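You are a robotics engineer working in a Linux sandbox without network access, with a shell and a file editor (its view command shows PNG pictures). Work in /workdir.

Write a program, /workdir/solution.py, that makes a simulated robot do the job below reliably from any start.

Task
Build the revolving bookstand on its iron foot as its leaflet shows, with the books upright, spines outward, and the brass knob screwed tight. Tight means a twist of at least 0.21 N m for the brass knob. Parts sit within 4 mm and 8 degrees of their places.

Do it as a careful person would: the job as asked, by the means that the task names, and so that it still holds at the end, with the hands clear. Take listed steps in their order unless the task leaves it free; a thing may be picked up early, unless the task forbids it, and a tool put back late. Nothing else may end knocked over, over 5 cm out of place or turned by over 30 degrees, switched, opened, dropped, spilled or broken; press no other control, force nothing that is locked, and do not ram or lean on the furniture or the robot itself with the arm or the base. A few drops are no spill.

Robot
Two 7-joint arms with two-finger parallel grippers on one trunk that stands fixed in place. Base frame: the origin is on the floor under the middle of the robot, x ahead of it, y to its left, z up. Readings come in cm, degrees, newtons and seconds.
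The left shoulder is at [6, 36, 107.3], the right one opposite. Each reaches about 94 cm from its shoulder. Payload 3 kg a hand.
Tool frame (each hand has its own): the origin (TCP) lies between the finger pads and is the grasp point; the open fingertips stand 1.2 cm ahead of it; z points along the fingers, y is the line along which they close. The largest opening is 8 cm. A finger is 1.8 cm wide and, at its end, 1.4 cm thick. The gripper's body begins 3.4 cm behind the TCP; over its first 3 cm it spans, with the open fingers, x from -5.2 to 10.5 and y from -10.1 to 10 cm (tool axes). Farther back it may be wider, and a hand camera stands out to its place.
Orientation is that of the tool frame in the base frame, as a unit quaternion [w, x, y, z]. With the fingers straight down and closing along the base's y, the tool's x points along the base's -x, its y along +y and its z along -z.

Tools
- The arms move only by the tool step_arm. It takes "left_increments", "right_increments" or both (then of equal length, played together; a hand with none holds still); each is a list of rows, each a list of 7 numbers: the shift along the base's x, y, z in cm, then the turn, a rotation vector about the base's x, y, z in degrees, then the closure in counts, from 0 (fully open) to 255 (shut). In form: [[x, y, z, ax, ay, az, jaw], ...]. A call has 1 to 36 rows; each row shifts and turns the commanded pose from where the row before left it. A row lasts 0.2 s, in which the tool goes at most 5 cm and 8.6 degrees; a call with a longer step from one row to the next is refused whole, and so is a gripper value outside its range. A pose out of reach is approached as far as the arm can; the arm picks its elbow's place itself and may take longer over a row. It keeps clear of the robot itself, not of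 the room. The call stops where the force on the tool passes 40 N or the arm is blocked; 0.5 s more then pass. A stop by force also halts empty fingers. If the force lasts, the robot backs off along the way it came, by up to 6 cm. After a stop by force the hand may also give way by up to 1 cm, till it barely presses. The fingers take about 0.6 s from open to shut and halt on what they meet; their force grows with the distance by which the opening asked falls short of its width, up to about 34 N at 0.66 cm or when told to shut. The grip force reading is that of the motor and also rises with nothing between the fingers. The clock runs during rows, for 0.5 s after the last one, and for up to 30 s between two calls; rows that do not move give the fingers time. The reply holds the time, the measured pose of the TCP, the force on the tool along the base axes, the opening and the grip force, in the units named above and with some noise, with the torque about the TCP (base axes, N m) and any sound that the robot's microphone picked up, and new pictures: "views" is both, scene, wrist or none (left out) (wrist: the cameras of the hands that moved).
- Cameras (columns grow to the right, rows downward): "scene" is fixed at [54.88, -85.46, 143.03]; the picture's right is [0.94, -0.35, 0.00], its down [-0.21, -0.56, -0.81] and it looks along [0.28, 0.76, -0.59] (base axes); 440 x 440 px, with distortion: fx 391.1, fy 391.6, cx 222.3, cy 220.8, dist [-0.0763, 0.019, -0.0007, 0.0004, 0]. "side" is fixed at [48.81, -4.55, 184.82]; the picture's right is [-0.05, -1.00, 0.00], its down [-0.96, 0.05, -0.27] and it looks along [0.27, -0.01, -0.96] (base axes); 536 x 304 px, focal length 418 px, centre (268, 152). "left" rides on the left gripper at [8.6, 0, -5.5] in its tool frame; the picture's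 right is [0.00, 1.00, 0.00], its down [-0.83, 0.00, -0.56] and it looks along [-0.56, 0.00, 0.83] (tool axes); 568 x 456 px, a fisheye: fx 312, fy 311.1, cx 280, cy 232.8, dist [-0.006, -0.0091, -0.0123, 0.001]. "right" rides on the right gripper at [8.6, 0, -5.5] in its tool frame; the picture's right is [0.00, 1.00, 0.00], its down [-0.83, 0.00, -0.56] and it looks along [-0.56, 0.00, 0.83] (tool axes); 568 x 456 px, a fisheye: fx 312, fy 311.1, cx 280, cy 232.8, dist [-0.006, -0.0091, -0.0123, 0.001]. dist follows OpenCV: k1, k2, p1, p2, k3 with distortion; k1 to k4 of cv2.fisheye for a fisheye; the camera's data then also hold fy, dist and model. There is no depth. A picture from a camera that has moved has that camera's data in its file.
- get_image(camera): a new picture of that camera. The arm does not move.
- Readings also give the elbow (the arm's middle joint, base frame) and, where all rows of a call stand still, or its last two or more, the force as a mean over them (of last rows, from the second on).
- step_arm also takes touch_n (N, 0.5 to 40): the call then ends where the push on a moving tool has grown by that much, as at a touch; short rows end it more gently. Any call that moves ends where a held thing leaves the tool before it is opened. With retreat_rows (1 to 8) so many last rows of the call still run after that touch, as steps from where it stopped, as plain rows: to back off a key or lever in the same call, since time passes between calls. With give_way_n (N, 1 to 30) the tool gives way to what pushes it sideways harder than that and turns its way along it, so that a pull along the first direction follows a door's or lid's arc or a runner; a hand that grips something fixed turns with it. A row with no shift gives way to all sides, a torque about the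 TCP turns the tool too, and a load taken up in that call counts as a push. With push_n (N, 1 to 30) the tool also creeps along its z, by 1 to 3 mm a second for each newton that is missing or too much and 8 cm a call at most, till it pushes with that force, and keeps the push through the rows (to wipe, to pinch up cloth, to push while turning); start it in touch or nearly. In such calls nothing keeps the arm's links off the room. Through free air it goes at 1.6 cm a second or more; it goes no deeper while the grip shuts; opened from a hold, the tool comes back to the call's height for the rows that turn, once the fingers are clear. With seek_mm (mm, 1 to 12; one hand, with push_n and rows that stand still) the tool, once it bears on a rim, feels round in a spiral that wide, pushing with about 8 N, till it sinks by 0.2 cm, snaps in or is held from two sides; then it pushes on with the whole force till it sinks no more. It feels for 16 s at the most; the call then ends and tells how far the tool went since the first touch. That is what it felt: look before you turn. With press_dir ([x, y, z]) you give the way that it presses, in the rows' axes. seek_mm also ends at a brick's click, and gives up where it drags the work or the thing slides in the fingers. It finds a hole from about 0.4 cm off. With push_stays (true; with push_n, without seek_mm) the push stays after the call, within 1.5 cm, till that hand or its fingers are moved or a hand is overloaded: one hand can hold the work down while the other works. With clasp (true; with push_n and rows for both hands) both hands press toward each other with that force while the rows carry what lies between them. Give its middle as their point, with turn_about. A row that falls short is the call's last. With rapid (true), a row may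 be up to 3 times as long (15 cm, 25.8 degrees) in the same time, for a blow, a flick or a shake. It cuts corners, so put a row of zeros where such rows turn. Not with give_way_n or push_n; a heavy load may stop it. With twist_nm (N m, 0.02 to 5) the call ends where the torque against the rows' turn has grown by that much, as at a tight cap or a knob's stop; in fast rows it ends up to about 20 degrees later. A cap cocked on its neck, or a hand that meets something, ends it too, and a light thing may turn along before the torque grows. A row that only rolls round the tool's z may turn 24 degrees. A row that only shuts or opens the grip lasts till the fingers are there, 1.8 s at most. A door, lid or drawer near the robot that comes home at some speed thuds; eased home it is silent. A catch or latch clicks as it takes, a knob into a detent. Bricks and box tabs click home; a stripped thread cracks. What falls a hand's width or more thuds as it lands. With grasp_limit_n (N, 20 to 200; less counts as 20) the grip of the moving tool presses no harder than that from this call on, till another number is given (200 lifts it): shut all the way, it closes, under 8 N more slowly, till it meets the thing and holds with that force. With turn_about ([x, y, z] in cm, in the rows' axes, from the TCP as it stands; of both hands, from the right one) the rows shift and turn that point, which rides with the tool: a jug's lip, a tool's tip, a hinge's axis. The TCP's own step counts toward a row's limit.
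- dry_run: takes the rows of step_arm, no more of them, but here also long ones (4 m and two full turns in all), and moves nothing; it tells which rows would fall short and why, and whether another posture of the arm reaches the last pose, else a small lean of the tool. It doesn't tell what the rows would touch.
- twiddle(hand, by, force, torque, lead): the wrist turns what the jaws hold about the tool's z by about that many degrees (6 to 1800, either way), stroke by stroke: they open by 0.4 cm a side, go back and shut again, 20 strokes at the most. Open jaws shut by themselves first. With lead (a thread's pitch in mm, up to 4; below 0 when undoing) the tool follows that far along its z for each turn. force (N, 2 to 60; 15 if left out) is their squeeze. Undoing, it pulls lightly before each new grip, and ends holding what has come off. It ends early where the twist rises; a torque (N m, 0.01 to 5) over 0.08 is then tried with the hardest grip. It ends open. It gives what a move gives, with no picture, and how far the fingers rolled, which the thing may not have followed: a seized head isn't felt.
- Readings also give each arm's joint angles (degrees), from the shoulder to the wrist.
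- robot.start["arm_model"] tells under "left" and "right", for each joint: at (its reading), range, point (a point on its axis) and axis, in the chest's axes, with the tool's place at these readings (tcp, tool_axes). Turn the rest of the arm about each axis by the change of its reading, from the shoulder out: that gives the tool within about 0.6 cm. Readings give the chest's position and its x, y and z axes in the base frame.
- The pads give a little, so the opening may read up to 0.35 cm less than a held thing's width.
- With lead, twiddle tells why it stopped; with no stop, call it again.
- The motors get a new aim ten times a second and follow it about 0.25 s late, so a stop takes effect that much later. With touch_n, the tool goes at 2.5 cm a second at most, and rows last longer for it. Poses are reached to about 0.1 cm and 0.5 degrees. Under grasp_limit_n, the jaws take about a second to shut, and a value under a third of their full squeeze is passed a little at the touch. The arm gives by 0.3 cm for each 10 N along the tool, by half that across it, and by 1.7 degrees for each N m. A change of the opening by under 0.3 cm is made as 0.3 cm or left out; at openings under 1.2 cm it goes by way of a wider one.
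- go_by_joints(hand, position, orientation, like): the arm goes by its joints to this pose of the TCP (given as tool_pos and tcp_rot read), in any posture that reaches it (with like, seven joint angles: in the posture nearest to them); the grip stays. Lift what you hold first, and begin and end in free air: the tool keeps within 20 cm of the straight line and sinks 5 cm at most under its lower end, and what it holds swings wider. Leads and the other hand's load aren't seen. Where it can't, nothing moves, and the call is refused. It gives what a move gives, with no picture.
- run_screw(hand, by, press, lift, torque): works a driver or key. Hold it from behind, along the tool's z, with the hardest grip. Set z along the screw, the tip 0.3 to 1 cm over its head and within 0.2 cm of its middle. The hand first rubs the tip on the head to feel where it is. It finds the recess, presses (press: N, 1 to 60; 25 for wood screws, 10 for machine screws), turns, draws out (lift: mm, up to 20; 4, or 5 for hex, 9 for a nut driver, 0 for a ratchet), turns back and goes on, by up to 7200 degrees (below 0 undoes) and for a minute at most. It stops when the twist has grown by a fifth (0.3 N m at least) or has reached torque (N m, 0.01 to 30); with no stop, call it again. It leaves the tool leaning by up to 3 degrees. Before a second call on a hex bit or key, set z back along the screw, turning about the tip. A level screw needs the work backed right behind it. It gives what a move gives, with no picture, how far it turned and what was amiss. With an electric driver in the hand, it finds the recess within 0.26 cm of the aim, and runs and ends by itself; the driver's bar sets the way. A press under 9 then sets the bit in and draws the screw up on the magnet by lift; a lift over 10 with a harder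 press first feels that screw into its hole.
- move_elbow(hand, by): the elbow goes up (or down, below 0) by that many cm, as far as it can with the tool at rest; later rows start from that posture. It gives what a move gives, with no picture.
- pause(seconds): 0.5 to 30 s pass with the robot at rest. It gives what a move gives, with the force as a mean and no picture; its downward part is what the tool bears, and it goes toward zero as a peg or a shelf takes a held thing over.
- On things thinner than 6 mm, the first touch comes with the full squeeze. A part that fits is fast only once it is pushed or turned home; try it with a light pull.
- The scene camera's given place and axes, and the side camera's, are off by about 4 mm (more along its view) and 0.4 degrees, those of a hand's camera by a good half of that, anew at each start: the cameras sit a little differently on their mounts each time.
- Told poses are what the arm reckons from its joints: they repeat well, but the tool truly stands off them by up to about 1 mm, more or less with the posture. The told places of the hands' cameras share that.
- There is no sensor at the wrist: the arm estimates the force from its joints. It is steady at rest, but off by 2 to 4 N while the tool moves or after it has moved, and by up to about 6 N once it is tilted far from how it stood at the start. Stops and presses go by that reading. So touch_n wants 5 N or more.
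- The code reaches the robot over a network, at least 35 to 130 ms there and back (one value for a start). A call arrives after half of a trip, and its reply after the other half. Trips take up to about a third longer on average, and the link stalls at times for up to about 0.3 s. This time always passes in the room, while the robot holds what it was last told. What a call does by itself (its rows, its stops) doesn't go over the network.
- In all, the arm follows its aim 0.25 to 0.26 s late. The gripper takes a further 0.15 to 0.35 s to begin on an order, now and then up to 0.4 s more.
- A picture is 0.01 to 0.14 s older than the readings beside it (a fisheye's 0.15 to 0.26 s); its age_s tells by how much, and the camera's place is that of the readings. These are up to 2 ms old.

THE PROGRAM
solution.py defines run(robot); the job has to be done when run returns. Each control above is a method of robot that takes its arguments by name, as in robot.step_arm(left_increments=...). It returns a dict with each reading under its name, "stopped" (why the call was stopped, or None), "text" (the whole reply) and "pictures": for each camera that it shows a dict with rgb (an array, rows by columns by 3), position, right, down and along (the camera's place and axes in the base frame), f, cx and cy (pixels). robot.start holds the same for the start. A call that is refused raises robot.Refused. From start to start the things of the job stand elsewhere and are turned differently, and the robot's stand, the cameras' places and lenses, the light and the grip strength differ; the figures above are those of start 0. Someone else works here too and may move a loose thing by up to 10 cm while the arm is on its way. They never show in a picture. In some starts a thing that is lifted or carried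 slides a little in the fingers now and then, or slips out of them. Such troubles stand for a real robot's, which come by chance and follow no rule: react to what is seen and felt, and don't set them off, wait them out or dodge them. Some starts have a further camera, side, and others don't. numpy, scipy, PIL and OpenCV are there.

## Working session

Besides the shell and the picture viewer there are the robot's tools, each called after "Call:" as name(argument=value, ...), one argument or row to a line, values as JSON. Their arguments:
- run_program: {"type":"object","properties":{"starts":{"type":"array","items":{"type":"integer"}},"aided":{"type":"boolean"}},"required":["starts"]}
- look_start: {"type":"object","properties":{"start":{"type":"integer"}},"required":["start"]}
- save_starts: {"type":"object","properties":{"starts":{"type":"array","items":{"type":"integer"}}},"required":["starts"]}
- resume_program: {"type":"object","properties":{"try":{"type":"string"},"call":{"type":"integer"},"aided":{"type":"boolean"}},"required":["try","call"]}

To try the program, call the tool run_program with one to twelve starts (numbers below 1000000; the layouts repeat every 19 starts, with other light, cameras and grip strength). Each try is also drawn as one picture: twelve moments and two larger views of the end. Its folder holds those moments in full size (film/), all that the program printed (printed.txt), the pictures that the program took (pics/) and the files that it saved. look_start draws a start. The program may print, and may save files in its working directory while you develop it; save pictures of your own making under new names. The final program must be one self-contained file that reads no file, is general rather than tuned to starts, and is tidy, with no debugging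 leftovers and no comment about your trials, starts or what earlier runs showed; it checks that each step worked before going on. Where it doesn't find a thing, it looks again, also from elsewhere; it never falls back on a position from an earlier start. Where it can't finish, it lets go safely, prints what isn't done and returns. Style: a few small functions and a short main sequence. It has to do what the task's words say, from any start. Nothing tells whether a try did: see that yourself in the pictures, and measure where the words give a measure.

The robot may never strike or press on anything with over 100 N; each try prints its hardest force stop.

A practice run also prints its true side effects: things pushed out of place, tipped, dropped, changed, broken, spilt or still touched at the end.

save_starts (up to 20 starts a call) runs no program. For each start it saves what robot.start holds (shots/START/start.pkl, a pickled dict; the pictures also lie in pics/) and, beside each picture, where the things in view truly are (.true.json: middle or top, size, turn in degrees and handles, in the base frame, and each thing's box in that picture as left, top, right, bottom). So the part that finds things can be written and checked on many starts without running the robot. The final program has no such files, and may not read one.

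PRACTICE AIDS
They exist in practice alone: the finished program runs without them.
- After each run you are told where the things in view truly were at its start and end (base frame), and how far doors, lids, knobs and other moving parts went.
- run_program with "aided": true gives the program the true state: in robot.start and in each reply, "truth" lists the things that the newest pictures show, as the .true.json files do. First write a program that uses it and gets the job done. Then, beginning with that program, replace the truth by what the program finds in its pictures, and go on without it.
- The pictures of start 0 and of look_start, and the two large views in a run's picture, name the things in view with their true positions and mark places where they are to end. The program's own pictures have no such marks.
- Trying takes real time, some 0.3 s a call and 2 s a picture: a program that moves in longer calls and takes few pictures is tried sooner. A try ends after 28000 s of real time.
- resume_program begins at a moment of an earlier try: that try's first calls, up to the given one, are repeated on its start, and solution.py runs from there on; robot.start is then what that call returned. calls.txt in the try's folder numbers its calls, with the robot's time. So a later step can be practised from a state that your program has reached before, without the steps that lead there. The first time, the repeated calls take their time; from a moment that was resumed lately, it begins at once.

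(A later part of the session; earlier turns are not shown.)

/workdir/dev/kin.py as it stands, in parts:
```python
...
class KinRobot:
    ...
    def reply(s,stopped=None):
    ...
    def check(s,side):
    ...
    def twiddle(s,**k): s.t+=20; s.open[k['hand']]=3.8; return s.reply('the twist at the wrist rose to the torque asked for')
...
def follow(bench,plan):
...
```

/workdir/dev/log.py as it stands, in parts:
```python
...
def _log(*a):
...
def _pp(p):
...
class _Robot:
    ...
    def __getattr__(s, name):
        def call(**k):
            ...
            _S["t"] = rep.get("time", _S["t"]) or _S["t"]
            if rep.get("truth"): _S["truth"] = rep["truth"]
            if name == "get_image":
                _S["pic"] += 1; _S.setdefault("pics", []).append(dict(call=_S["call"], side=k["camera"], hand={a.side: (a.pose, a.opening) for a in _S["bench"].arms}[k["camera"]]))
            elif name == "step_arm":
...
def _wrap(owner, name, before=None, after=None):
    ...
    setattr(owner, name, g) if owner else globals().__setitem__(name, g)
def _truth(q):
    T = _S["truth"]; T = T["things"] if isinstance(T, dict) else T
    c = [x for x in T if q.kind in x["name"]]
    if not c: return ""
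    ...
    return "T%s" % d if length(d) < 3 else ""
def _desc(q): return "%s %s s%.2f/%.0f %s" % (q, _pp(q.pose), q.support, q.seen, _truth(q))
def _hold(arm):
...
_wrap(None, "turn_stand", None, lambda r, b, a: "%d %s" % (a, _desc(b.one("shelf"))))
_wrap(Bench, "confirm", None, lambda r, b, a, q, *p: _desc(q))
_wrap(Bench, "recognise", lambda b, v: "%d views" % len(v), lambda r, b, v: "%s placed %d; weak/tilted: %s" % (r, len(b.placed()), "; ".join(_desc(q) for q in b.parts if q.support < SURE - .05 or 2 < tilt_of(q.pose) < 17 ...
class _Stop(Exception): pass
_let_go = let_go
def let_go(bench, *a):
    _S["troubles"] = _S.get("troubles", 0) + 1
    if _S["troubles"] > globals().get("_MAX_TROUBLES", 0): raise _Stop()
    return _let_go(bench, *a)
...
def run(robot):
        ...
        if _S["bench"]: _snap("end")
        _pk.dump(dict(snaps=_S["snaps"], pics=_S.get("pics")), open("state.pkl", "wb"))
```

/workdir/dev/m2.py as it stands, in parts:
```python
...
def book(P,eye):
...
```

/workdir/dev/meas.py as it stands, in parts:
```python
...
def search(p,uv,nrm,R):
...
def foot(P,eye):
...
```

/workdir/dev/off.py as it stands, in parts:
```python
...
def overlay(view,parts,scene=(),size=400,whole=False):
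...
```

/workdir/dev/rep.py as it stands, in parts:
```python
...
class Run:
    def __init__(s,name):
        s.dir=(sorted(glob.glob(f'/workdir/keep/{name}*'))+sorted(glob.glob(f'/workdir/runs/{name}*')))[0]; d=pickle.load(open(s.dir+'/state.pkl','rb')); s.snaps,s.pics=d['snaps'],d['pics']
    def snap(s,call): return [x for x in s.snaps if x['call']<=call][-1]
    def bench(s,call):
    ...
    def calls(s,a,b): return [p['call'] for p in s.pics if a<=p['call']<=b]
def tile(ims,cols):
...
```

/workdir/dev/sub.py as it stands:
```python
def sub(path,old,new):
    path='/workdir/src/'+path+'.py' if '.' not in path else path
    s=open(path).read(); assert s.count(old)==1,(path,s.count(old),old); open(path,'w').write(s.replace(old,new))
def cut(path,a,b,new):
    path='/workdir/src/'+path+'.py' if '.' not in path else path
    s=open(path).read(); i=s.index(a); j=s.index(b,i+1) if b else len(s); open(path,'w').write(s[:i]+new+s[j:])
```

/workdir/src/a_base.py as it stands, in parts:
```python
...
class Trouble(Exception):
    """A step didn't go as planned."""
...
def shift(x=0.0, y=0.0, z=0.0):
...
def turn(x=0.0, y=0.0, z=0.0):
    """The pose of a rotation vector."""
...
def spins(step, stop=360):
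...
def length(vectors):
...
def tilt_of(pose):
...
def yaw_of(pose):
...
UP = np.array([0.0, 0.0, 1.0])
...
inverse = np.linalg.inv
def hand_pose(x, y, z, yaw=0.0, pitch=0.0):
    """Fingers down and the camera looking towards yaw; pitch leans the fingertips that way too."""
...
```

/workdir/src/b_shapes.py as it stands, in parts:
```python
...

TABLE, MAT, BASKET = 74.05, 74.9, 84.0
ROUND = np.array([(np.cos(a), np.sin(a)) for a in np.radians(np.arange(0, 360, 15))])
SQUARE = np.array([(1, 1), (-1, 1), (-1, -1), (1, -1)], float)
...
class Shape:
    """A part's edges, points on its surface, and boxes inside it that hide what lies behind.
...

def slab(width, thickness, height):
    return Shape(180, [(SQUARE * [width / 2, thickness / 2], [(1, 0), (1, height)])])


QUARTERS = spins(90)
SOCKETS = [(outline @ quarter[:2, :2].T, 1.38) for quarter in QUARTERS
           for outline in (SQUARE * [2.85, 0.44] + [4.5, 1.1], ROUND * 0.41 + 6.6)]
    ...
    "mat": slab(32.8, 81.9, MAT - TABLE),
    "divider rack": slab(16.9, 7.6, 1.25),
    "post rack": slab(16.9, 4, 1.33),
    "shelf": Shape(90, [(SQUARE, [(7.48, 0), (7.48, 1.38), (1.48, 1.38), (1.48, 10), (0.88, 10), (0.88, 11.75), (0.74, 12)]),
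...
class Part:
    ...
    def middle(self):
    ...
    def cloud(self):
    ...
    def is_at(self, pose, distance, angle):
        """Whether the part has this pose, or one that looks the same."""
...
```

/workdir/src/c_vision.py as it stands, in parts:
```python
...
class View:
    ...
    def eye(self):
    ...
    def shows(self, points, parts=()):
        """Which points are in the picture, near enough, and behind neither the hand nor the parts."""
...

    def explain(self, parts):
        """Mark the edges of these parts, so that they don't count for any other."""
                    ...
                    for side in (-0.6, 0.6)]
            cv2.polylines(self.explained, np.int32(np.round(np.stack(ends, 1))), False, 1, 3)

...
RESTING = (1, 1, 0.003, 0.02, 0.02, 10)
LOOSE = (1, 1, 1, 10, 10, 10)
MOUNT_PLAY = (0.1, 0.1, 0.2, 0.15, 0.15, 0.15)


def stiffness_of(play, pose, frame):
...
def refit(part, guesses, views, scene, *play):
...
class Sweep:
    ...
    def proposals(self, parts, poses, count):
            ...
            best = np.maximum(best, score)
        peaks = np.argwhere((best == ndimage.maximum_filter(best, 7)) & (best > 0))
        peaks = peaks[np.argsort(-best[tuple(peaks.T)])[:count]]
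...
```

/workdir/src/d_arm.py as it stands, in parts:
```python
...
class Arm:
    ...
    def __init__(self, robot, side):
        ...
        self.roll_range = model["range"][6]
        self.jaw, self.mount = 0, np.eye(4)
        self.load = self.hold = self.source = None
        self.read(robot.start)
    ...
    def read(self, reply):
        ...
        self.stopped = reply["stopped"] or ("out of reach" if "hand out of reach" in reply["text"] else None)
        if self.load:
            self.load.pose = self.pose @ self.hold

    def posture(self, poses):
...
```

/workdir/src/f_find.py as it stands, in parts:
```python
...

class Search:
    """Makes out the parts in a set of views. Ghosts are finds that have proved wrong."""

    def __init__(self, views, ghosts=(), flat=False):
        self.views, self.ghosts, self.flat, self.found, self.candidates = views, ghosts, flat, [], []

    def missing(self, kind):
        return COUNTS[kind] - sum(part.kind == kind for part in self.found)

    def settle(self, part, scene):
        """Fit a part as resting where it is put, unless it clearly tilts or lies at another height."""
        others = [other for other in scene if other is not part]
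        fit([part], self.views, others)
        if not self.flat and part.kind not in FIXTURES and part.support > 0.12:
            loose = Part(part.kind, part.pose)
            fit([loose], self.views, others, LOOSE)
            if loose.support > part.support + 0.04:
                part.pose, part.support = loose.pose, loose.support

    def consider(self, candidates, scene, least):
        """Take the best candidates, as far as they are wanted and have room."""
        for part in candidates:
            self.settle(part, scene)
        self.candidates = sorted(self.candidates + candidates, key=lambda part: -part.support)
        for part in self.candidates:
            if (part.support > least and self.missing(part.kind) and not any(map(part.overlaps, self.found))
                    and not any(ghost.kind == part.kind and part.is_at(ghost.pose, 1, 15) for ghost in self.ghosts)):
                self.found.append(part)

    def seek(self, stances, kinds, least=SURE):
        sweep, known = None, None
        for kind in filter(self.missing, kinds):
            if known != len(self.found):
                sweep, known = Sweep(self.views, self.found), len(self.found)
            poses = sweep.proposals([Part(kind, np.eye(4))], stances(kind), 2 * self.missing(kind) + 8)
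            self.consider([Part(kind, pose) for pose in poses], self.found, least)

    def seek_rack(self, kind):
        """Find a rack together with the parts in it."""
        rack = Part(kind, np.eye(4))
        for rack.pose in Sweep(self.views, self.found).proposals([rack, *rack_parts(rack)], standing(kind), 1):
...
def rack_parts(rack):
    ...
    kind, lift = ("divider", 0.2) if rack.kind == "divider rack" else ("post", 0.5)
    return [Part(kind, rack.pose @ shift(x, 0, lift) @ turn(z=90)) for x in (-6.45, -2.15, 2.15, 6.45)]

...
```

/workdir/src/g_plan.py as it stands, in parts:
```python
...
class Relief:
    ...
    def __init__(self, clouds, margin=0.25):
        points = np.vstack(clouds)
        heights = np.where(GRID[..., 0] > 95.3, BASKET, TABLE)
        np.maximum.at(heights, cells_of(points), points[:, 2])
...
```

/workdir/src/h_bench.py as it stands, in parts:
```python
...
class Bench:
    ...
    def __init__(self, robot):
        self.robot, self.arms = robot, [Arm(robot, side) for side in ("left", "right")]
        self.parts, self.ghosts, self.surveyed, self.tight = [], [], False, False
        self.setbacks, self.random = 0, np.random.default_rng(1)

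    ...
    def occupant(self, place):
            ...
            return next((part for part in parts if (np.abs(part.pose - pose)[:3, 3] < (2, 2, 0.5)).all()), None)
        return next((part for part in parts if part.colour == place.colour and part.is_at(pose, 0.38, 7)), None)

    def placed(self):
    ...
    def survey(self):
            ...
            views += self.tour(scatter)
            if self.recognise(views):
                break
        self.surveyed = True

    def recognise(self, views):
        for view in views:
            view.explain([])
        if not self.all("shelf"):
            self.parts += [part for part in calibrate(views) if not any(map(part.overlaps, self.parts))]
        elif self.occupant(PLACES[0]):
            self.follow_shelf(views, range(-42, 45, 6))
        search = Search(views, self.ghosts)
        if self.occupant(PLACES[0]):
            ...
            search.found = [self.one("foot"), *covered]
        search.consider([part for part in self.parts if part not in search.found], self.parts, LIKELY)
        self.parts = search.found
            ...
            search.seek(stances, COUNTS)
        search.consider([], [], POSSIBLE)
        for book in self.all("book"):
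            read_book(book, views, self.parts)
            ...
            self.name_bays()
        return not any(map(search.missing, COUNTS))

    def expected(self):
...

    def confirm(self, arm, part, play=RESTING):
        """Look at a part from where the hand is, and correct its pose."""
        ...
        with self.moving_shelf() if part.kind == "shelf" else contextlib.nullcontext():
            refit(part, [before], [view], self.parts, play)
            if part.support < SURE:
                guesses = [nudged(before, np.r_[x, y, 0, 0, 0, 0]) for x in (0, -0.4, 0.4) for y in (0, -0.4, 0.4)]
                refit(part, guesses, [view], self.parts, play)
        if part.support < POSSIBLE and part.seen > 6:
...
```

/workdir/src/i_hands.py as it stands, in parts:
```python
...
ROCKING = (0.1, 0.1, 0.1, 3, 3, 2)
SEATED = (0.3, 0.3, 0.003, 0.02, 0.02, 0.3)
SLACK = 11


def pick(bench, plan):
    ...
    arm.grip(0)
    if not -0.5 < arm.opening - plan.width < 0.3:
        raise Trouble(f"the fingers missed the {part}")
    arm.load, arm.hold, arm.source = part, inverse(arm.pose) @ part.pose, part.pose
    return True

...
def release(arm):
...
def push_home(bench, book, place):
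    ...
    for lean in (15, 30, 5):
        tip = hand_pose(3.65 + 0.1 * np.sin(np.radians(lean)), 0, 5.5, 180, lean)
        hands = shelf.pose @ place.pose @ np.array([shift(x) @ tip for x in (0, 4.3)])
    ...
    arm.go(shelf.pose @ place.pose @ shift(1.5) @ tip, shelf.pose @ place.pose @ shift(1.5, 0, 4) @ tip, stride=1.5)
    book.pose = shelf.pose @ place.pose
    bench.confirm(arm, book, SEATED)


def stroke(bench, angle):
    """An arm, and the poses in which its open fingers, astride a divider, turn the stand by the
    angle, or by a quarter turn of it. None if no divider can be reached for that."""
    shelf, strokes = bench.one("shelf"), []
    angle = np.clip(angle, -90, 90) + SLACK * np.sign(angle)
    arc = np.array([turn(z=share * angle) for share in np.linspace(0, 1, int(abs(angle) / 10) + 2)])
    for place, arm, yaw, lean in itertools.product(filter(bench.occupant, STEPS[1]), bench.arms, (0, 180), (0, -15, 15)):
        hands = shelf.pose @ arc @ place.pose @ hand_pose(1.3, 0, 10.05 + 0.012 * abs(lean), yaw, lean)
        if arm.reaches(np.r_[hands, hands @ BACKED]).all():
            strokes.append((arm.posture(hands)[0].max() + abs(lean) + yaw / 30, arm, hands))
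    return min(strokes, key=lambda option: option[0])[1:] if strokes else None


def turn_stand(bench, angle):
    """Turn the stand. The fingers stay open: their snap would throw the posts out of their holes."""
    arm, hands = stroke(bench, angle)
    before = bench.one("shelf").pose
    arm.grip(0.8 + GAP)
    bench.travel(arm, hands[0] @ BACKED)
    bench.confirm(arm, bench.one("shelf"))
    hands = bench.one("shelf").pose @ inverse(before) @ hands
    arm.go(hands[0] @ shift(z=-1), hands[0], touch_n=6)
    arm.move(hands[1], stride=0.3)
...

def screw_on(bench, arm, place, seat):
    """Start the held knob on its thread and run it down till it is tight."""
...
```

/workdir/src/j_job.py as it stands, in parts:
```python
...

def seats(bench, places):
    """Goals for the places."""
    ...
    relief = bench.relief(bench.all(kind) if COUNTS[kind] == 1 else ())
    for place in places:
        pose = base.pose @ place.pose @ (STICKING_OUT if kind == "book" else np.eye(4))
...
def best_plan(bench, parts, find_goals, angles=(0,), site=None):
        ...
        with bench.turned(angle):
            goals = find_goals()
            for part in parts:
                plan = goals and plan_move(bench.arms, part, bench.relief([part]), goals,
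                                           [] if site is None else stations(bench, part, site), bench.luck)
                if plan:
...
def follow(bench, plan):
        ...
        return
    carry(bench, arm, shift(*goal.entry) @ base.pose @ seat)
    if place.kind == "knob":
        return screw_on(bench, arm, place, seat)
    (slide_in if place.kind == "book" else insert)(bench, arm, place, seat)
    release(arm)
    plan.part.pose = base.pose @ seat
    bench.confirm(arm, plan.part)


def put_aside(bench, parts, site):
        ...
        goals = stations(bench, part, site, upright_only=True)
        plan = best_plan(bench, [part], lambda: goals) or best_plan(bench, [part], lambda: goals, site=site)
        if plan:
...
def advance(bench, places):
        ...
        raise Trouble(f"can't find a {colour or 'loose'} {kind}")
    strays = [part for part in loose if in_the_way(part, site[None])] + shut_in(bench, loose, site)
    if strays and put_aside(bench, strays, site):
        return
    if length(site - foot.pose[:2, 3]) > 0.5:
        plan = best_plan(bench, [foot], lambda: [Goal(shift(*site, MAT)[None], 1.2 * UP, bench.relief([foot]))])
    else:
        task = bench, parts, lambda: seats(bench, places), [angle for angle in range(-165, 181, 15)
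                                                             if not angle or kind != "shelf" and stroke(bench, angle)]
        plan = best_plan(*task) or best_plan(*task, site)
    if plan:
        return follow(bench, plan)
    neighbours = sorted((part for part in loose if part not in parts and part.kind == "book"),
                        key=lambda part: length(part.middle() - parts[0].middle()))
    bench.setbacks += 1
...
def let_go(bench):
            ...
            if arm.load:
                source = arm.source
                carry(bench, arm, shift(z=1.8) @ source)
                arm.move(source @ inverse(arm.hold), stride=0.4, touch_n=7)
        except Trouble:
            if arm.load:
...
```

```bash
cd /workdir/dev; python3 - <<'E'
from sub import *
# racks with their slots
sub('b_shapes','''def slab(width, thickness, height):
    return Shape(180, [(SQUARE * [width / 2, thickness / 2], [(1, 0), (1, height)])])
''','''def slab(width, thickness, height, socket=None):
    """A block; a rack has a row of sockets."""
    marks = [] if socket is None else [(socket + [x, 0], height) for x in RACK]
    return Shape(180, [(SQUARE * [width / 2, thickness / 2], [(1, 0), (1, height)])], marks)
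''')
sub('b_shapes','QUARTERS = spins(90)\n','QUARTERS, RACK = spins(90), (-6.45, -2.15, 2.15, 6.45)\n')
sub('b_shapes','slab(16.9, 7.6, 1.25)','slab(16.9, 7.6, 1.25, SQUARE * [0.48, 2.9])')
sub('b_shapes','slab(16.9, 4, 1.33)','slab(16.9, 4, 1.33, ROUND * 0.46)')
sub('f_find','for x in (-6.45, -2.15, 2.15, 6.45)]','for x in RACK]')
sub('c_vision','''    def explain(self, parts):''','''    def explain(self, parts, width=3):''')
sub('c_vision','False, 1, 3)','False, 1, width)')
sub('c_vision','''(best > 0))''','''(best > 0) & (GRID[..., 0] < TABLE_BACK))''')
sub('b_shapes','TABLE, MAT, BASKET = 74.05, 74.9, 84.0\n','TABLE, MAT, BASKET, TABLE_BACK = 74.05, 74.9, 84.0, 95.3\n')
sub('g_plan','GRID[..., 0] > 95.3','GRID[..., 0] > TABLE_BACK')
cut('f_find','class Search:','    def seek_rack','''class Search:
    """Makes out the parts in a set of views. Ghosts are finds that have proved wrong. What the
    earliest views bear out as well, with all parts accounted for, belongs to the room."""

    def __init__(self, views, ghosts=(), earliest=(), flat=False):
        self.views, self.ghosts, self.earliest, self.flat = views, ghosts, earliest, flat
        self.found, self.candidates = [], []

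    def missing(self, kind):
        return COUNTS[kind] - sum(part.kind == kind for part in self.found)

    def settle(self, part, scene):
        """Fit a part as resting where it is put, unless it clearly tilts or lies at another height."""
        others = [other for other in scene if other is not part]
        fit([part], self.views, others)
        if not self.flat and part.kind not in FIXTURES and part.support > 0.12:
            loose = Part(part.kind, part.pose)
            fit([loose], self.views, others, LOOSE)
            if loose.support > part.support + 0.04:
                part.pose, part.support = loose.pose, loose.support
        part.support -= 0.12 * sum(ghost.kind == part.kind and part.is_at(ghost.pose, 1, 15) for ghost in self.ghosts)
        if self.earliest and part not in scene and part.support > POSSIBLE:
            twin = Part(part.kind, part.pose)
            fit([twin], self.earliest, (), SEATED, reaches=(2, 2))
            part.support -= max(twin.support - 0.15, 0)

    def still_seated(self, part, scene):
        """A part that was put in its place is taken to be there, unless the views clearly deny it."""
        seated, loose = Part(part.kind, part.pose), Part(part.kind, part.pose)
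        refit(seated, [part.pose], self.views, set(scene) - {part}, LEANING)
        refit(loose, [part.pose, part.pose @ shift(0.8 * (part.kind == "book"), 0, 0.9 * (part.kind != "book"))],
              self.views, set(scene) - {part}, RESTING if part.kind == "book" else LOOSE)
        part.support = max(seated.support, loose.support)
        return part.support > POSSIBLE and (loose.support < seated.support + 0.12 or loose.is_at(part.pose, 0.3, 7))

    def consider(self, candidates, scene, least):
        """Take the best candidates, as far as they are wanted and have room."""
        for part in candidates:
            self.settle(part, scene)
        self.candidates = sorted(self.candidates + candidates, key=lambda part: -part.support)
        for part in self.candidates:
            if part.support > least and self.missing(part.kind) and not any(map(part.overlaps, self.found)):
                self.found.append(part)

    def seek(self, stances, kinds, least=SURE):
        sweep, known = None, None
        for kind in filter(self.missing, kinds):
            if known != len(self.found):
                sweep, known = Sweep(self.views, self.found), len(self.found)
            poses = sweep.proposals([Part(kind, np.eye(4))], stances(kind), 2 * self.missing(kind) + 10)
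            self.consider([Part(kind, pose) for pose in poses], self.found, least)

''')
sub('c_vision','''LOOSE = (1, 1, 1, 10, 10, 10)
''','''LOOSE = (1, 1, 1, 10, 10, 10)
SEATED = (0.3, 0.3, 0.003, 0.02, 0.02, 0.3)
LEANING = (0.01, 0.01, 0.003, 0.2, 0.2, 0.1)
''')
sub('i_hands','''SEATED = (0.3, 0.3, 0.003, 0.02, 0.02, 0.3)
SLACK = 11
''','''
# Where the open fingers straddle a part to turn the stand, its width, and the turn that is lost in play.
HANDLES = {"divider": (shift(1.3, 0, 10.05), 0.8, 11), "post": (turn(z=-45) @ shift(0.3, 0, 9.95), 1.3, 6)}
''')
cut('i_hands','def stroke(','    bench.travel(arm, hands[0] @ BACKED)','''def stroke(bench, angle):
    """An arm, its opening and its poses to turn the stand by the angle, or by a quarter turn of it.
    A post is the better handle: a divider leans in its slot and shoves the books."""
    shelf, strokes = bench.one("shelf"), []
    places = [*filter(bench.occupant, STEPS[2])] or filter(bench.occupant, STEPS[1])
    for place, arm, yaw, lean in itertools.product(places, bench.arms, (0, 180), (0, -15, 15)):
        spot, width, slack = HANDLES[place.kind]
        sweep = np.clip(angle, -90, 90) + slack * np.sign(angle)
        arc = np.array([turn(z=share * sweep) for share in np.linspace(0, 1, int(abs(sweep) / 7) + 2)])
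        hands = shelf.pose @ arc @ place.pose @ spot @ hand_pose(0, 0, 0.012 * abs(lean), yaw, lean)
        if arm.reaches(np.r_[hands, hands @ BACKED]).all() and np.ptp(arm.posture(hands)[2]) < 180:
            strokes.append((arm.posture(hands)[0].max() + abs(lean) + yaw / 30, arm, width + GAP, hands))
    return min(strokes, key=lambda option: option[0])[1:] if strokes else None


def turn_stand(bench, angle):
    """Turn the stand. The fingers stay open: their snap would throw the posts out of their holes."""
    if not stroke(bench, angle):
        raise Trouble("no way to turn the stand")
    (arm, opening, hands), before = stroke(bench, angle), bench.one("shelf").pose
    arm.grip(opening)
''')
sub('i_hands','tip = hand_pose(3.65 + 0.1 * np.sin(np.radians(lean)), 0, 5.5, 180, lean)','tip = hand_pose(3.57 + lean / 60, 0, 5.5, 180, lean)')
sub('i_hands','''    book.pose = shelf.pose @ place.pose
    bench.confirm(arm, book, SEATED)
''','''    book.pose = shelf.pose @ place.pose
    bench.confirm(arm, book, LEANING)
''')
sub('i_hands','''    arm.load, arm.hold, arm.source = part, inverse(arm.pose) @ part.pose, part.pose
''','''    arm.load, arm.hold, arm.source = part, inverse(arm.pose) @ part.pose, arm.pose
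''')
sub('i_hands','''    if not -0.5 < arm.opening - plan.width < 0.3:
''','''    if not -0.5 < arm.opening - plan.width < 0.3:
        bench.ghosts.append(Part(part.kind, part.pose))
''')
# knob
cut('i_hands','def screw_on(',None,'''def screw_on(bench, arm, place):
    """Start the held knob on its thread, unless it is on it already, and run it down till it is tight."""
    knob, shelf, helper = arm.load, bench.one("shelf"), next(other for other in bench.arms if other is not arm)
    if knob.is_at(shelf.pose @ place.pose, 0.6, 8):
        steady_stand(bench, helper)
    else:
        hands = shelf.pose @ place.pose @ shift(*place.entry) @ spins(15) @ inverse(arm.hold)
        wound = max(hands, key=lambda hand: arm.coordinates(hand)[5] + 999 * arm.reaches(hand))
        carry(bench, arm, wound @ arm.hold)
        seat = place.pose @ turn(z=yaw_of(inverse(shelf.pose) @ knob.pose))
        steady_stand(bench, helper)
        insert(bench, arm, place, seat)
        arm.move([arm.aim @ turn(z=angle) for angle in (100, 200, 290)], push_n=4, twist_nm=0.3)
    arm.load = None
    for _ in range(4):
        arm.read(bench.robot.twiddle(hand=arm.side, by=1080, lead=1.25, torque=0.28))
        bench.tight = "rose to the torque" in (arm.stopped or "")
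        if bench.tight:
            break
    arm.aim, knob.pose = arm.pose, shelf.pose @ place.pose
    release(arm)
    helper.go(helper.aim @ shift(z=-5), stride=1.5)
    bench.surveyed = False
''')
sub('j_job','''    carry(bench, arm, shift(*goal.entry) @ base.pose @ seat)
    if place.kind == "knob":
        return screw_on(bench, arm, place, seat)
''','''    if place.kind == "knob":
        return screw_on(bench, arm, place)
    carry(bench, arm, shift(*goal.entry) @ base.pose @ seat)
''')
sub('j_job','''                source = arm.source
                carry(bench, arm, shift(z=1.8) @ source)
                arm.move(source @ inverse(arm.hold), stride=0.4, touch_n=7)
''','''                carry(bench, arm, shift(z=1.8) @ arm.source @ arm.hold)
                arm.move(shift(z=1.1) @ arm.source, arm.source, stride=0.4, touch_n=7)
''')
sub('h_bench','''        self.parts, self.ghosts, self.surveyed, self.tight = [], [], False, False
''','''        self.parts, self.ghosts, self.earliest, self.surveyed, self.tight = [], [], [], False, False
''')
sub('h_bench','''            if self.recognise(views):
                break
        self.surveyed = True
''','''            if self.recognise(views):
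                break
        if not self.earliest and len(self.parts) == sum(COUNTS.values()):
            self.earliest = views
            for view in views:
                view.explain(self.parts, 7)
        self.surveyed = True
        for arm in self.arms:
            arm.heard = False
''')
cut('h_bench','''        search = Search(views, self.ghosts)''','''        search.consider([part for part in self.parts if part not in search.found]''','''        search = Search(views, self.ghosts, self.earliest)
        if self.occupant(PLACES[0]):
            hidden_by_top = bool(self.occupant(PLACES[-2]))
            search.found = [self.one("foot")] + [part for part in self.placed() if part.kind != "knob" and (
                hidden_by_top or part.kind == "shelf" or search.still_seated(part, self.parts))]
''')
sub('h_bench','''        search.consider([], [], POSSIBLE)
''','''        search.consider([], [], LIKELY)
        complete = not any(map(search.missing, COUNTS))
        search.consider([], [], POSSIBLE)
''')
sub('h_bench','''        return not any(map(search.missing, COUNTS))
''','''        return complete
''')
sub('d_arm','''        self.jaw, self.mount = 0, np.eye(4)
''','''        self.jaw, self.mount, self.heard = 0, np.eye(4), False
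''')
sub('d_arm','''        if self.load:
            self.load.pose = self.pose @ self.hold
''','''        self.heard |= "heard: thud" in reply["text"]
        if self.load:
            self.load.pose = self.pose @ self.hold
''')
E
grep -n "arm.mount\|hidden" ../src/h_bench.py; sed -n '/^def open_places/,$p' ../src/j_job.py
```

```text
170:            hidden_by_top = bool(self.occupant(PLACES[-2]))
172:                hidden_by_top or part.kind == "shelf" or search.still_seated(part, self.parts))]
def open_places(bench):
    """The empty places of the first step that isn't done."""
    for step in STEPS:
        places = [place for place in step if not bench.occupant(place)]
        if places:
            return places
    return []


def run(robot):
    bench = Bench(robot)
    for _ in range(200):
        try:
            if not bench.surveyed:
                bench.survey()
            places = open_places(bench)
            if not places or bench.setbacks > 12:
                break
            count, bench.setbacks = len(bench.placed()), bench.setbacks + 0.2
            advance(bench, places)
            if len(bench.placed()) > count:
                bench.setbacks, bench.ghosts = 0, []
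        except Trouble as trouble:
            print(trouble)
            if isinstance(trouble, Slip):
                bench.parts.remove(trouble.part)
            let_go(bench)
            bench.surveyed, bench.setbacks = False, bench.setbacks + 1
    for arm in bench.arms:
        bench.park(arm)
    undone = [f"{place.colour or ''} {place.kind}".strip() for place in PLACES if not bench.occupant(place)]
    print("Not in place: " + ", ".join(undone) if undone else "Done." if bench.tight else "The knob isn't tight.")
```

```bash
cd /workdir/dev; python3 - <<'E'
from sub import *
cut('f_find','    def still_seated','    def consider','')
sub('f_find','''class Search:''','''def still_seated(part, views, scene):
    """A part that was put in its place is taken to be there, unless the views clearly deny it."""
    seated, loose, others = Part(part.kind, part.pose), Part(part.kind, part.pose), [p for p in scene if p is not part]
    astray, play = (shift(x=0.8), RESTING) if part.kind == "book" else (shift(z=0.9), LOOSE)
    fit([seated], views, others, LEANING)
    refit(loose, [part.pose, part.pose @ astray], views, others, play)
    part.support = max(seated.support, loose.support)
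    return part.support > POSSIBLE and (loose.support < seated.support + 0.12 or loose.is_at(part.pose, 0.3, 7))


class Search:''')
sub('h_bench','search.still_seated(part, self.parts)','still_seated(part, views, self.parts)')
sub('h_bench','''        return next((part for part in parts if part.colour == place.colour and part.is_at(pose, 0.38, 7)), None)
''','''        if place.kind == "knob" and not self.tight:
            return None
        return next((part for part in parts if part.colour == place.colour and part.is_at(pose, 0.38, 7)), None)
''')
sub('h_bench','''    def confirm(self, arm, part, play=RESTING):''','''    def check(self, arm, part, place):
        """Look whether a part that was just put in its place sits there."""
        view, part.pose = arm.view(), self.base(place).pose @ place.pose
        self.follow_shelf([view])
        if not still_seated(part, [view], self.parts):
            raise Trouble(f"the {part} doesn't seem to sit in its place")

    def confirm(self, arm, part):''')
sub('h_bench','refit(part, [before], [view], self.parts, play)','refit(part, [before], [view], self.parts)')
sub('h_bench','refit(part, guesses, [view], self.parts, play)','refit(part, guesses, [view], self.parts)')
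sub('i_hands','''    book.pose = shelf.pose @ place.pose
    bench.confirm(arm, book, LEANING)
''','''    bench.check(arm, book, place)
''')
sub('j_job','''    plan.part.pose = base.pose @ seat
    bench.confirm(arm, plan.part)
''','''    if place.kind in ("divider", "post"):
        return bench.check(arm, plan.part, place)
    plan.part.pose = base.pose @ seat
    bench.confirm(arm, plan.part)
''')
cut('j_job','def seats(','    for place in places:','''def seats(bench, places, part):
    """Goals for bringing the part to one of the places."""
    base, kind, relief, goals = bench.base(places[0]), part.kind, bench.relief([part]), []
''')
sub('j_job','''            goals = find_goals()
            for part in parts:
''','''            for part in parts:
                goals = find_goals(part)
''')
sub('j_job','best_plan(bench, [part], lambda: goals) or best_plan(bench, [part], lambda: goals, site=site)','best_plan(bench, [part], lambda _: goals) or best_plan(bench, [part], lambda _: goals, site=site)')
cut('j_job','    strays = [part for part in loose if in_the_way','    neighbours = sorted','''    strays = [part for part in loose if in_the_way(part, site[None])] + shut_in(bench, loose, site)
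    goals = functools.partial(seats, bench, places)
    plan = kind != "shelf" and best_plan(bench, [part for part in strays if part in parts], goals)
    if not plan and put_aside(bench, strays, site):
        return
    if length(site - foot.pose[:2, 3]) > 0.5:
        plan = best_plan(bench, [foot], lambda _: [Goal(shift(*site, MAT)[None], 1.2 * UP, bench.relief([foot]))])
    elif not plan:
        angles = [0] + [angle for angle in (*range(-165, 181, 15), -6, 6) if angle and kind != "shelf" and stroke(bench, angle)]
        plan = best_plan(bench, parts, goals, angles) or best_plan(bench, parts, goals, angles, site)
    if plan:
        return follow(bench, plan)
''')
cut('j_job','def run(robot):',None,'''def work(bench):
    """Do the next thing. Everything is looked over after a fall, and before the top plate hides it."""
    if not bench.surveyed or any(arm.heard for arm in bench.arms):
        return bench.survey()
    count, bench.setbacks = len(bench.placed()), bench.setbacks + 0.2
    advance(bench, open_places(bench))
    if len(bench.placed()) > count:
        bench.setbacks, bench.ghosts = 0, []
        bench.surveyed &= len(bench.placed()) != len(PLACES) - 2


def run(robot):
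    bench = Bench(robot)
    for _ in range(300):
        if (bench.tight and bench.surveyed) or bench.setbacks > 12:
            break
        try:
            work(bench)
        except (Trouble, robot.Refused) as trouble:
            print(trouble)
            if isinstance(trouble, Slip):
                bench.parts.remove(trouble.part)
            let_go(bench)
            bench.surveyed, bench.setbacks = False, bench.setbacks + 1
    for arm in bench.arms:
        with contextlib.suppress(Trouble):
            bench.park(arm)
    undone = [f"{place.colour or ''} {place.kind}".strip() for place in PLACES if not bench.occupant(place)]
    print("Not in place: " + ", ".join(undone) if undone else "Done.")
''')
sub('log.py','''_wrap(Bench, "confirm", None,''','''_wrap(Bench, "check", lambda *a: "", lambda r, b, a, q, p: _desc(q))
_wrap(Bench, "confirm", None,''') if 0 else None
s=open('log.py').read()
s=s.replace('''_wrap(Bench, "confirm", None,''','''_wrap(Bench, "check", None, lambda r, b, a, q, p: _desc(q))
_wrap(Bench, "confirm", None,''')
s=s.replace('''            if rep.get("truth"): _S["truth"] = rep["truth"]
''','''            if rep.get("truth"):
                _S["truth"] = rep["truth"]; _S.setdefault("truths", []).append((_S["call"], rep["truth"]))
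''')
s=s.replace('pics=_S.get("pics"))','pics=_S.get("pics"), truths=_S.get("truths"))')
s=s.replace('''def _truth(q):
    T = _S["truth"]; T = T["things"] if isinstance(T, dict) else T
''','''def _truth(q, back=0):
    T = _S["truth"] + [x for c, t in _S.get("truths", []) if back and c > _S["call"] - back for x in t]
''')
s=s.replace('''def _desc(q): return "%s %s s%.2f/%.0f %s" % (q, _pp(q.pose), q.support, q.seen, _truth(q))''','''def _desc(q, back=0): return "%s %s s%.2f/%.0f %s" % (q, _pp(q.pose), q.support, q.seen, _truth(q, back))''')
s=s.replace('"; ".join(_desc(q) for q in b.parts','"; ".join(_desc(q, 26) for q in b.parts')
s=s.replace('''def let_go(bench, *a):
''','''def let_go(bench, *a):
    _log("TROUBLE", _sys.exc_info()[1])
''')
open('log.py','w').write(s)
E
cat kin.py; cat kall.sh
```

```text
"""kinematic harness: python3 dev/kin.py [-v] starts..."""
import sys,traceback
from off import *
import off
G=off.__dict__
VERB='-v' in sys.argv
class Refused(Exception): pass
class KinRobot:
    Refused=Refused
    def __init__(s,n):
        s.start=pickle.load(open(f'/workdir/shots/{n%19 if not os.path.exists(f"/workdir/shots/{n}") else n}/start.pkl','rb'))
        s.pose={}; s.open={'left':8.,'right':8.}; s.t=0; s.calls=0; s.pics=0; s.hits={}; s.carried=0
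        for side in('left','right'): s.pose[side]=Arm(s,side).pose
    def reply(s,stopped=None):
        r={'stopped':stopped,'time':s.t,'text':''}
        for side,p in s.pose.items():
            x,y,z,w=Rotation.from_matrix(p[:3,:3]).as_quat()
            r.update({side+'_tcp_rot':[w,x,y,z],side+'_tool_pos':list(p[:3,3]),side+'_opening':s.open[side],side+'_ft_force':[0,0,0],side+'_ft_torque':[0,0,0],side+'_joint angles':[0]*7,side+'_gripper_force':0})
        return r
    def note(s,key):
        key=(s.doing,)+key; s.hits[key]=s.hits.get(key,0)+1
    def check(s,side):
        arm=next(a for a in s.bench.arms if a.side==side); p=s.pose[side]
        if not arm.reaches(p,0.1) and '-r' in sys.argv and (len(LOG),s.doing)!=getattr(s,'lastr',0): s.lastr=len(LOG),s.doing; print('   ',LOG[-1:],s.doing,side,p[:3,3],'yaw %.0f lean %.0f'%(arm.coordinates(p)[5],180-tilt_of(p)),np.round(arm.posture(p),1))
        if not arm.reaches(p,0.1): s.note((side,'unreachable',*[w for w,b in zip(('span','bend','roll'),(arm.posture(p)[0]>71.8,arm.posture(p)[1]<14,not arm.roll_range[0]+8<arm.posture(p)[2]<arm.roll_range[1]-8)) if b]))
        boxes=hand_boxes(s.open[side])
        for q in s.bench.parts:
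            if q is arm.load: continue
            if length(q.middle()-p[:3,3])<q.shape.radius+22:
                pts=carry_points(inverse(p)@q.pose,q.shape.sparse)
                if inside(pts,boxes,-0.12 if s.jaw<255 else -0.2).any() and not('push_home' in s.doing and q.kind=='book'): s.note((side,'hand',q.kind))
                if arm.load and length(q.middle()-p[:3,3])<q.shape.radius+14 and 'insert' not in s.doing and 'screw' not in s.doing and 'turn_stand' not in s.doing:
                    pts=carry_points(inverse(q.pose)@p@arm.hold,arm.load.shape.sparse)
                    if inside(pts,q.shape.cores,-0.15).any() and 'rack' not in q.kind and q.kind!='mat': s.note((side,'load',arm.load.kind,q.kind))
        o='left' if side=='right' else 'right'
        if length(s.pose[o][:3,3]-p[:3,3])<35 and inside(carry_points(inverse(s.pose[o])@p,hand_cloud(8.)),hand_boxes(s.open[o]),.6).any(): s.note((side,'other hand'))
    def step_arm(s,left_increments=None,right_increments=None,**o):
        side,rows=('left',left_increments) if left_increments else ('right',right_increments)
        s.calls+=1; s.t+=.6; assert 1<=len(rows)<=36
        s.doing='>'.join(f.name for f in traceback.extract_stack() if f.name in('pick','carry','insert','screw_on','turn_stand','push_home','slide_in','release','set_down','park','tour','steady_stand','travel'))
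        arm=next(a for a in s.bench.arms if a.side==side)
        for r in rows:
            r=np.array(r); roll=abs(r[3:6]@s.pose[side][:3,2])>length(r[3:6])*.9999
            assert length(r[:3])<=5 and length(r[3:6])<=(24 if roll else 8.6),(r,s.doing)
            s.t+=max(.2,length(r[:3])/2.5) if 'touch_n' in o else .2
            if arm.load: s.carried+=max(.2,length(r[:3])/2.5) if 'touch_n' in o else .2
            s.jaw=r[6]; want=8*(1-r[6]/255)
            if r[6]==255 and s.open[side]>want:
                fr=sys._getframe()
                while fr and 'plan' not in fr.f_locals: fr=fr.f_back
                if not arm.load and fr: s.open[side]=float(fr.f_locals['plan'].width)
            else: s.open[side]=want
            s.pose[side]=nudged(s.pose[side],r[:6]); s.check(side)
        return s.reply()
    def get_image(s,camera): s.pics+=1; s.t+=.1; return {'pictures':{camera:None}}
    def twiddle(s,**k): s.t+=20; s.open[k['hand']]=3.8; return s.reply('the twist at the wrist rose to the torque asked for')
class DView:
    def __init__(s,*a): pass
def dfit(parts,*a,**k):
    for p in parts: p.support,p.seen=.7,30
def install(n,edit=None):
    def recognise(self,views):
        if not self.parts:
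            for kind,pose,colour,mis in pickle.load(open(f'/workdir/dev/lay/{n}.pkl','rb')):
                p=Part(kind,pose); p.colour,p.misfits=colour,mis; self.parts.append(p)
            if edit: edit(self)
        self.name_bays(); return True
    Bench.recognise=recognise
G.update(View=DView,fit=dfit,read_book=lambda *a:None)
LOG=[]
_follow=G['follow']; _init=Bench.__init__; _push=G['push_home']
def init(self,robot): _init(self,robot); robot.bench=self
Bench.__init__=init
def follow(bench,plan):
    h=plan.pose@plan.grasp
    LOG.append('%s%s:%s%s'%(plan.arm.side[0].upper(),plan.part.kind[:3],'spin%d'%plan.spin if plan.spin else 'ok' if plan.goal.place else 'aside','(%d)'%round(180-tilt_of(h)) if tilt_of(h)<178 else ''))
    if VERB: print(LOG[-1],'cost %.1f'%plan.cost,plan.part.pose[:3,3],'->',plan.pose[:3,3],'t=%.0f'%bench.robot.t,flush=True)
    if len(LOG)>60 or (len(LOG)>4 and len(set(LOG[-4:]))==1 and 'aside' in LOG[-1]): raise SystemError('loop')
    return _follow(bench,plan)
G['follow']=follow
def go(n,edit=None):
    LOG.clear(); install(n,edit); R=KinRobot(n); t0=time.time()
    try: G['run'](R)
    except SystemError as e: print('LOOP')
    except Exception: traceback.print_exc()
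    print(n,'cpu %.0f sim %.0f carried %.0f calls %d pics %d site'%(time.time()-t0,R.t,R.carried,R.calls,R.pics),R.bench.one('foot').pose[:2,3],' '.join(LOG) if '-l' in sys.argv else 'spins %d aside %s'%(sum('spin' in l for l in LOG),[l[:4] for l in LOG if 'aside' in l]))
    for k,v in R.hits.items(): print('    HIT',k,v)
    sys.stdout.flush(); return R
if __name__=='__main__':
    for n in [int(a) for a in sys.argv[1:] if a[0]!='-']: go(n)
cd /workdir/dev; export OMP_NUM_THREADS=1
python3 kin.py $1 38 40 41 42 43 44 45 46 47 > /tmp/k_a.txt 2>&1 &
python3 kin.py $1 39 48 49 50 51 52 53 54 55 56 > /tmp/k_b.txt 2>&1; wait
cat /tmp/k_a.txt /tmp/k_b.txt | grep -v HIT | grep -v '^Done' | uniq | cut -c1-400; cat /tmp/k_a.txt /tmp/k_b.txt | grep HIT | sed 's/ [0-9]*$//; s/.left., //; s/.right., //' | sort | uniq -c | sort -rn | head -30
```

```bash
cd /workdir/dev; export OMP_NUM_THREADS=1; (python3 kin.py -l 38 40 41 42 43 44 45 46 47 39 48 49 50 51 52 53 54 55 56 > /tmp/k_a.txt 2>&1 &) ; cat > resurvey.py <<'E'
"""python3 resurvey.py RUN [call..]: redo the re-surveys of a run offline"""
from rep import *
R=Run(sys.argv[1]); recs=[i for i,x in enumerate(R.snaps) if x['tag']=='recognise']
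def pp(q): return '%s[%.1f %.1f %.1f y%.0f t%.0f]s%.2f'%(q.kind,*q.middle(),yaw_of(q.pose),tilt_of(q.pose),q.support)
def views_of(x,B):
    cs=[c for c in R.calls(0,x['call'])]; out=[cs[-1]]
    ends=[y['call'] for y in R.snaps if y['call']<x['call'] and y['tag']!='recognise']; lo=max(ends,default=0)
    return [R.view(c,B) for c in cs if c>lo and next(p for p in R.pics if p['call']==c)['hand'][0][2,3]>99]
first=R.snaps[recs[0]]; B0=R.bench(first['call']); E0=views_of(first,B0)
for v in E0: v.explain(B0.parts,7)
want=list(map(int,[a for a in sys.argv[2:] if a[0]!='-']))
for i in recs[1:]:
    x=R.snaps[i]
    if want and x['call'] not in want: continue
    B=R.bench(R.snaps[i-1]['call']); B.earliest=E0
    for a in B.arms:
        if a.load: B.parts.remove(a.load); a.load=None
    V=views_of(x,B)[-24:]; old={id(q) for q in B.parts}; n0=len(B.placed()); t=time.time(); ok=B.recognise(V)
    T=[y for c,t_ in (getattr(R,'truths',None) or []) if x['call']-30<c<=x['call'] for y in t_]
    print(x['call'],len(V),'views',ok,'placed %d->%d'%(n0,len(B.placed())),'cpu %.0f'%(time.time()-t),'new:',*[pp(q) for q in B.parts if id(q) not in old],'| weak:',*[pp(q) for q in B.parts if id(q) in old and q.support<.42],flush=True)
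    if '-p' in sys.argv:
        new=[q for q in B.parts if id(q) not in old]; ims=[]
        for q in new:
            vs=sorted(V,key=lambda v:-(v.shows(q.cloud()[::20],[o for o in B.parts if o is not q]).mean()/length(v.eye-q.middle())))[:3]
            for v in vs: v.explain([])
            ims+=[overlay(v,[q],B.parts,300) for v in vs]
        cv2.imwrite('/workdir/v/a.png',tile(ims,3))
E
sed -i "s/s.snaps,s.pics=d\['snaps'\],d\['pics'\]/s.snaps,s.pics,s.truths=d['snaps'],d['pics'],d.get('truths')/" rep.py
timeout 560 python3 resurvey.py 026_start1 452 250 457 608 643 762 920 1067 2>&1 | cut -c1-330
```

```text
250 12 views True placed 5->5 cpu 8 new: post[69.8 -26.5 79.6 y1 t0]s0.57 | weak:
457 12 views True placed 6->5 cpu 15 new: post[68.7 -26.5 79.6 y-94 t11]s0.51 post[87.8 36.2 75.5 y174 t89]s0.38 | weak:
608 12 views True placed 5->5 cpu 15 new: post[78.8 -48.3 76.1 y-175 t76]s0.46 post[93.7 -55.4 78.9 y90 t90]s0.41 post[70.8 3.0 75.5 y162 t90]s0.38 | weak: divider[76.9 -2.9 82.0 y104 t0]s0.31 divider[75.0 -9.1 82.0 y-166 t0]s0.33 divider[81.1 -11.0 82.0 y-76 t0]s0.35
643 24 views True placed 3->4 cpu 34 new: divider[75.0 -9.3 82.0 y-167 t3]s0.36 divider[85.5 37.1 74.2 y-3 t91]s0.52 post[68.7 -26.4 79.6 y-93 t11]s0.57 post[70.8 3.0 75.5 y162 t90]s0.40 | weak: divider[83.1 -4.8 82.0 y11 t0]s0.40 divider[81.1 -11.0 82.0 y-76 t3]s0.36
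762 12 views True placed 3->3 cpu 33 new: divider[70.8 14.2 79.6 y0 t0]s0.65 divider[57.2 -52.6 92.4 y18 t0]s0.46 post[68.1 -26.3 79.4 y6 t2]s0.44 | weak: divider[79.2 -2.5 82.0 y76 t3]s0.39
920 12 views False placed 6->6 cpu 15 new: post[70.7 3.1 75.5 y161 t90]s0.43 post[68.1 -26.3 79.5 y-3 t3]s0.35 | weak: divider[79.1 -2.6 82.0 y76 t3]s0.32
1067 12 views True placed 6->6 cpu 16 new: post[70.2 -21.7 75.5 y136 t90]s0.47 post[70.8 3.0 75.5 y161 t90]s0.45 | weak: divider[79.2 -2.6 82.0 y73 t3]s0.42
```

```bash
cd /workdir/dev; export OMP_NUM_THREADS=1; timeout 560 python3 resurvey.py 026_start1 608 -p 2>&1 | cut -c1-330; cp ../v/a.png ../v/b.png;  timeout 560 python3 resurvey.py 026_start1 762 -p 2>&1 | cut -c1-330; python3 -c "
import cv2,numpy as np
a,b=cv2.imread('/workdir/v/b.png'),cv2.imread('/workdir/v/a.png'); cv2.imwrite('/workdir/v/a.png',np.hstack([a,b]))"
```

```text
608 12 views True placed 5->5 cpu 17 new: post[78.8 -48.3 76.1 y-175 t76]s0.46 post[93.7 -55.4 78.9 y90 t90]s0.41 post[70.8 3.0 75.5 y162 t90]s0.38 | weak: divider[76.9 -2.9 82.0 y104 t0]s0.31 divider[75.0 -9.1 82.0 y-166 t0]s0.33 divider[81.1 -11.0 82.0 y-76 t0]s0.35
762 12 views True placed 3->3 cpu 37 new: divider[70.8 14.2 79.6 y0 t0]s0.65 divider[57.2 -52.6 92.4 y18 t0]s0.46 post[68.1 -26.3 79.4 y6 t2]s0.44 | weak: divider[79.2 -2.5 82.0 y76 t3]s0.39
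```

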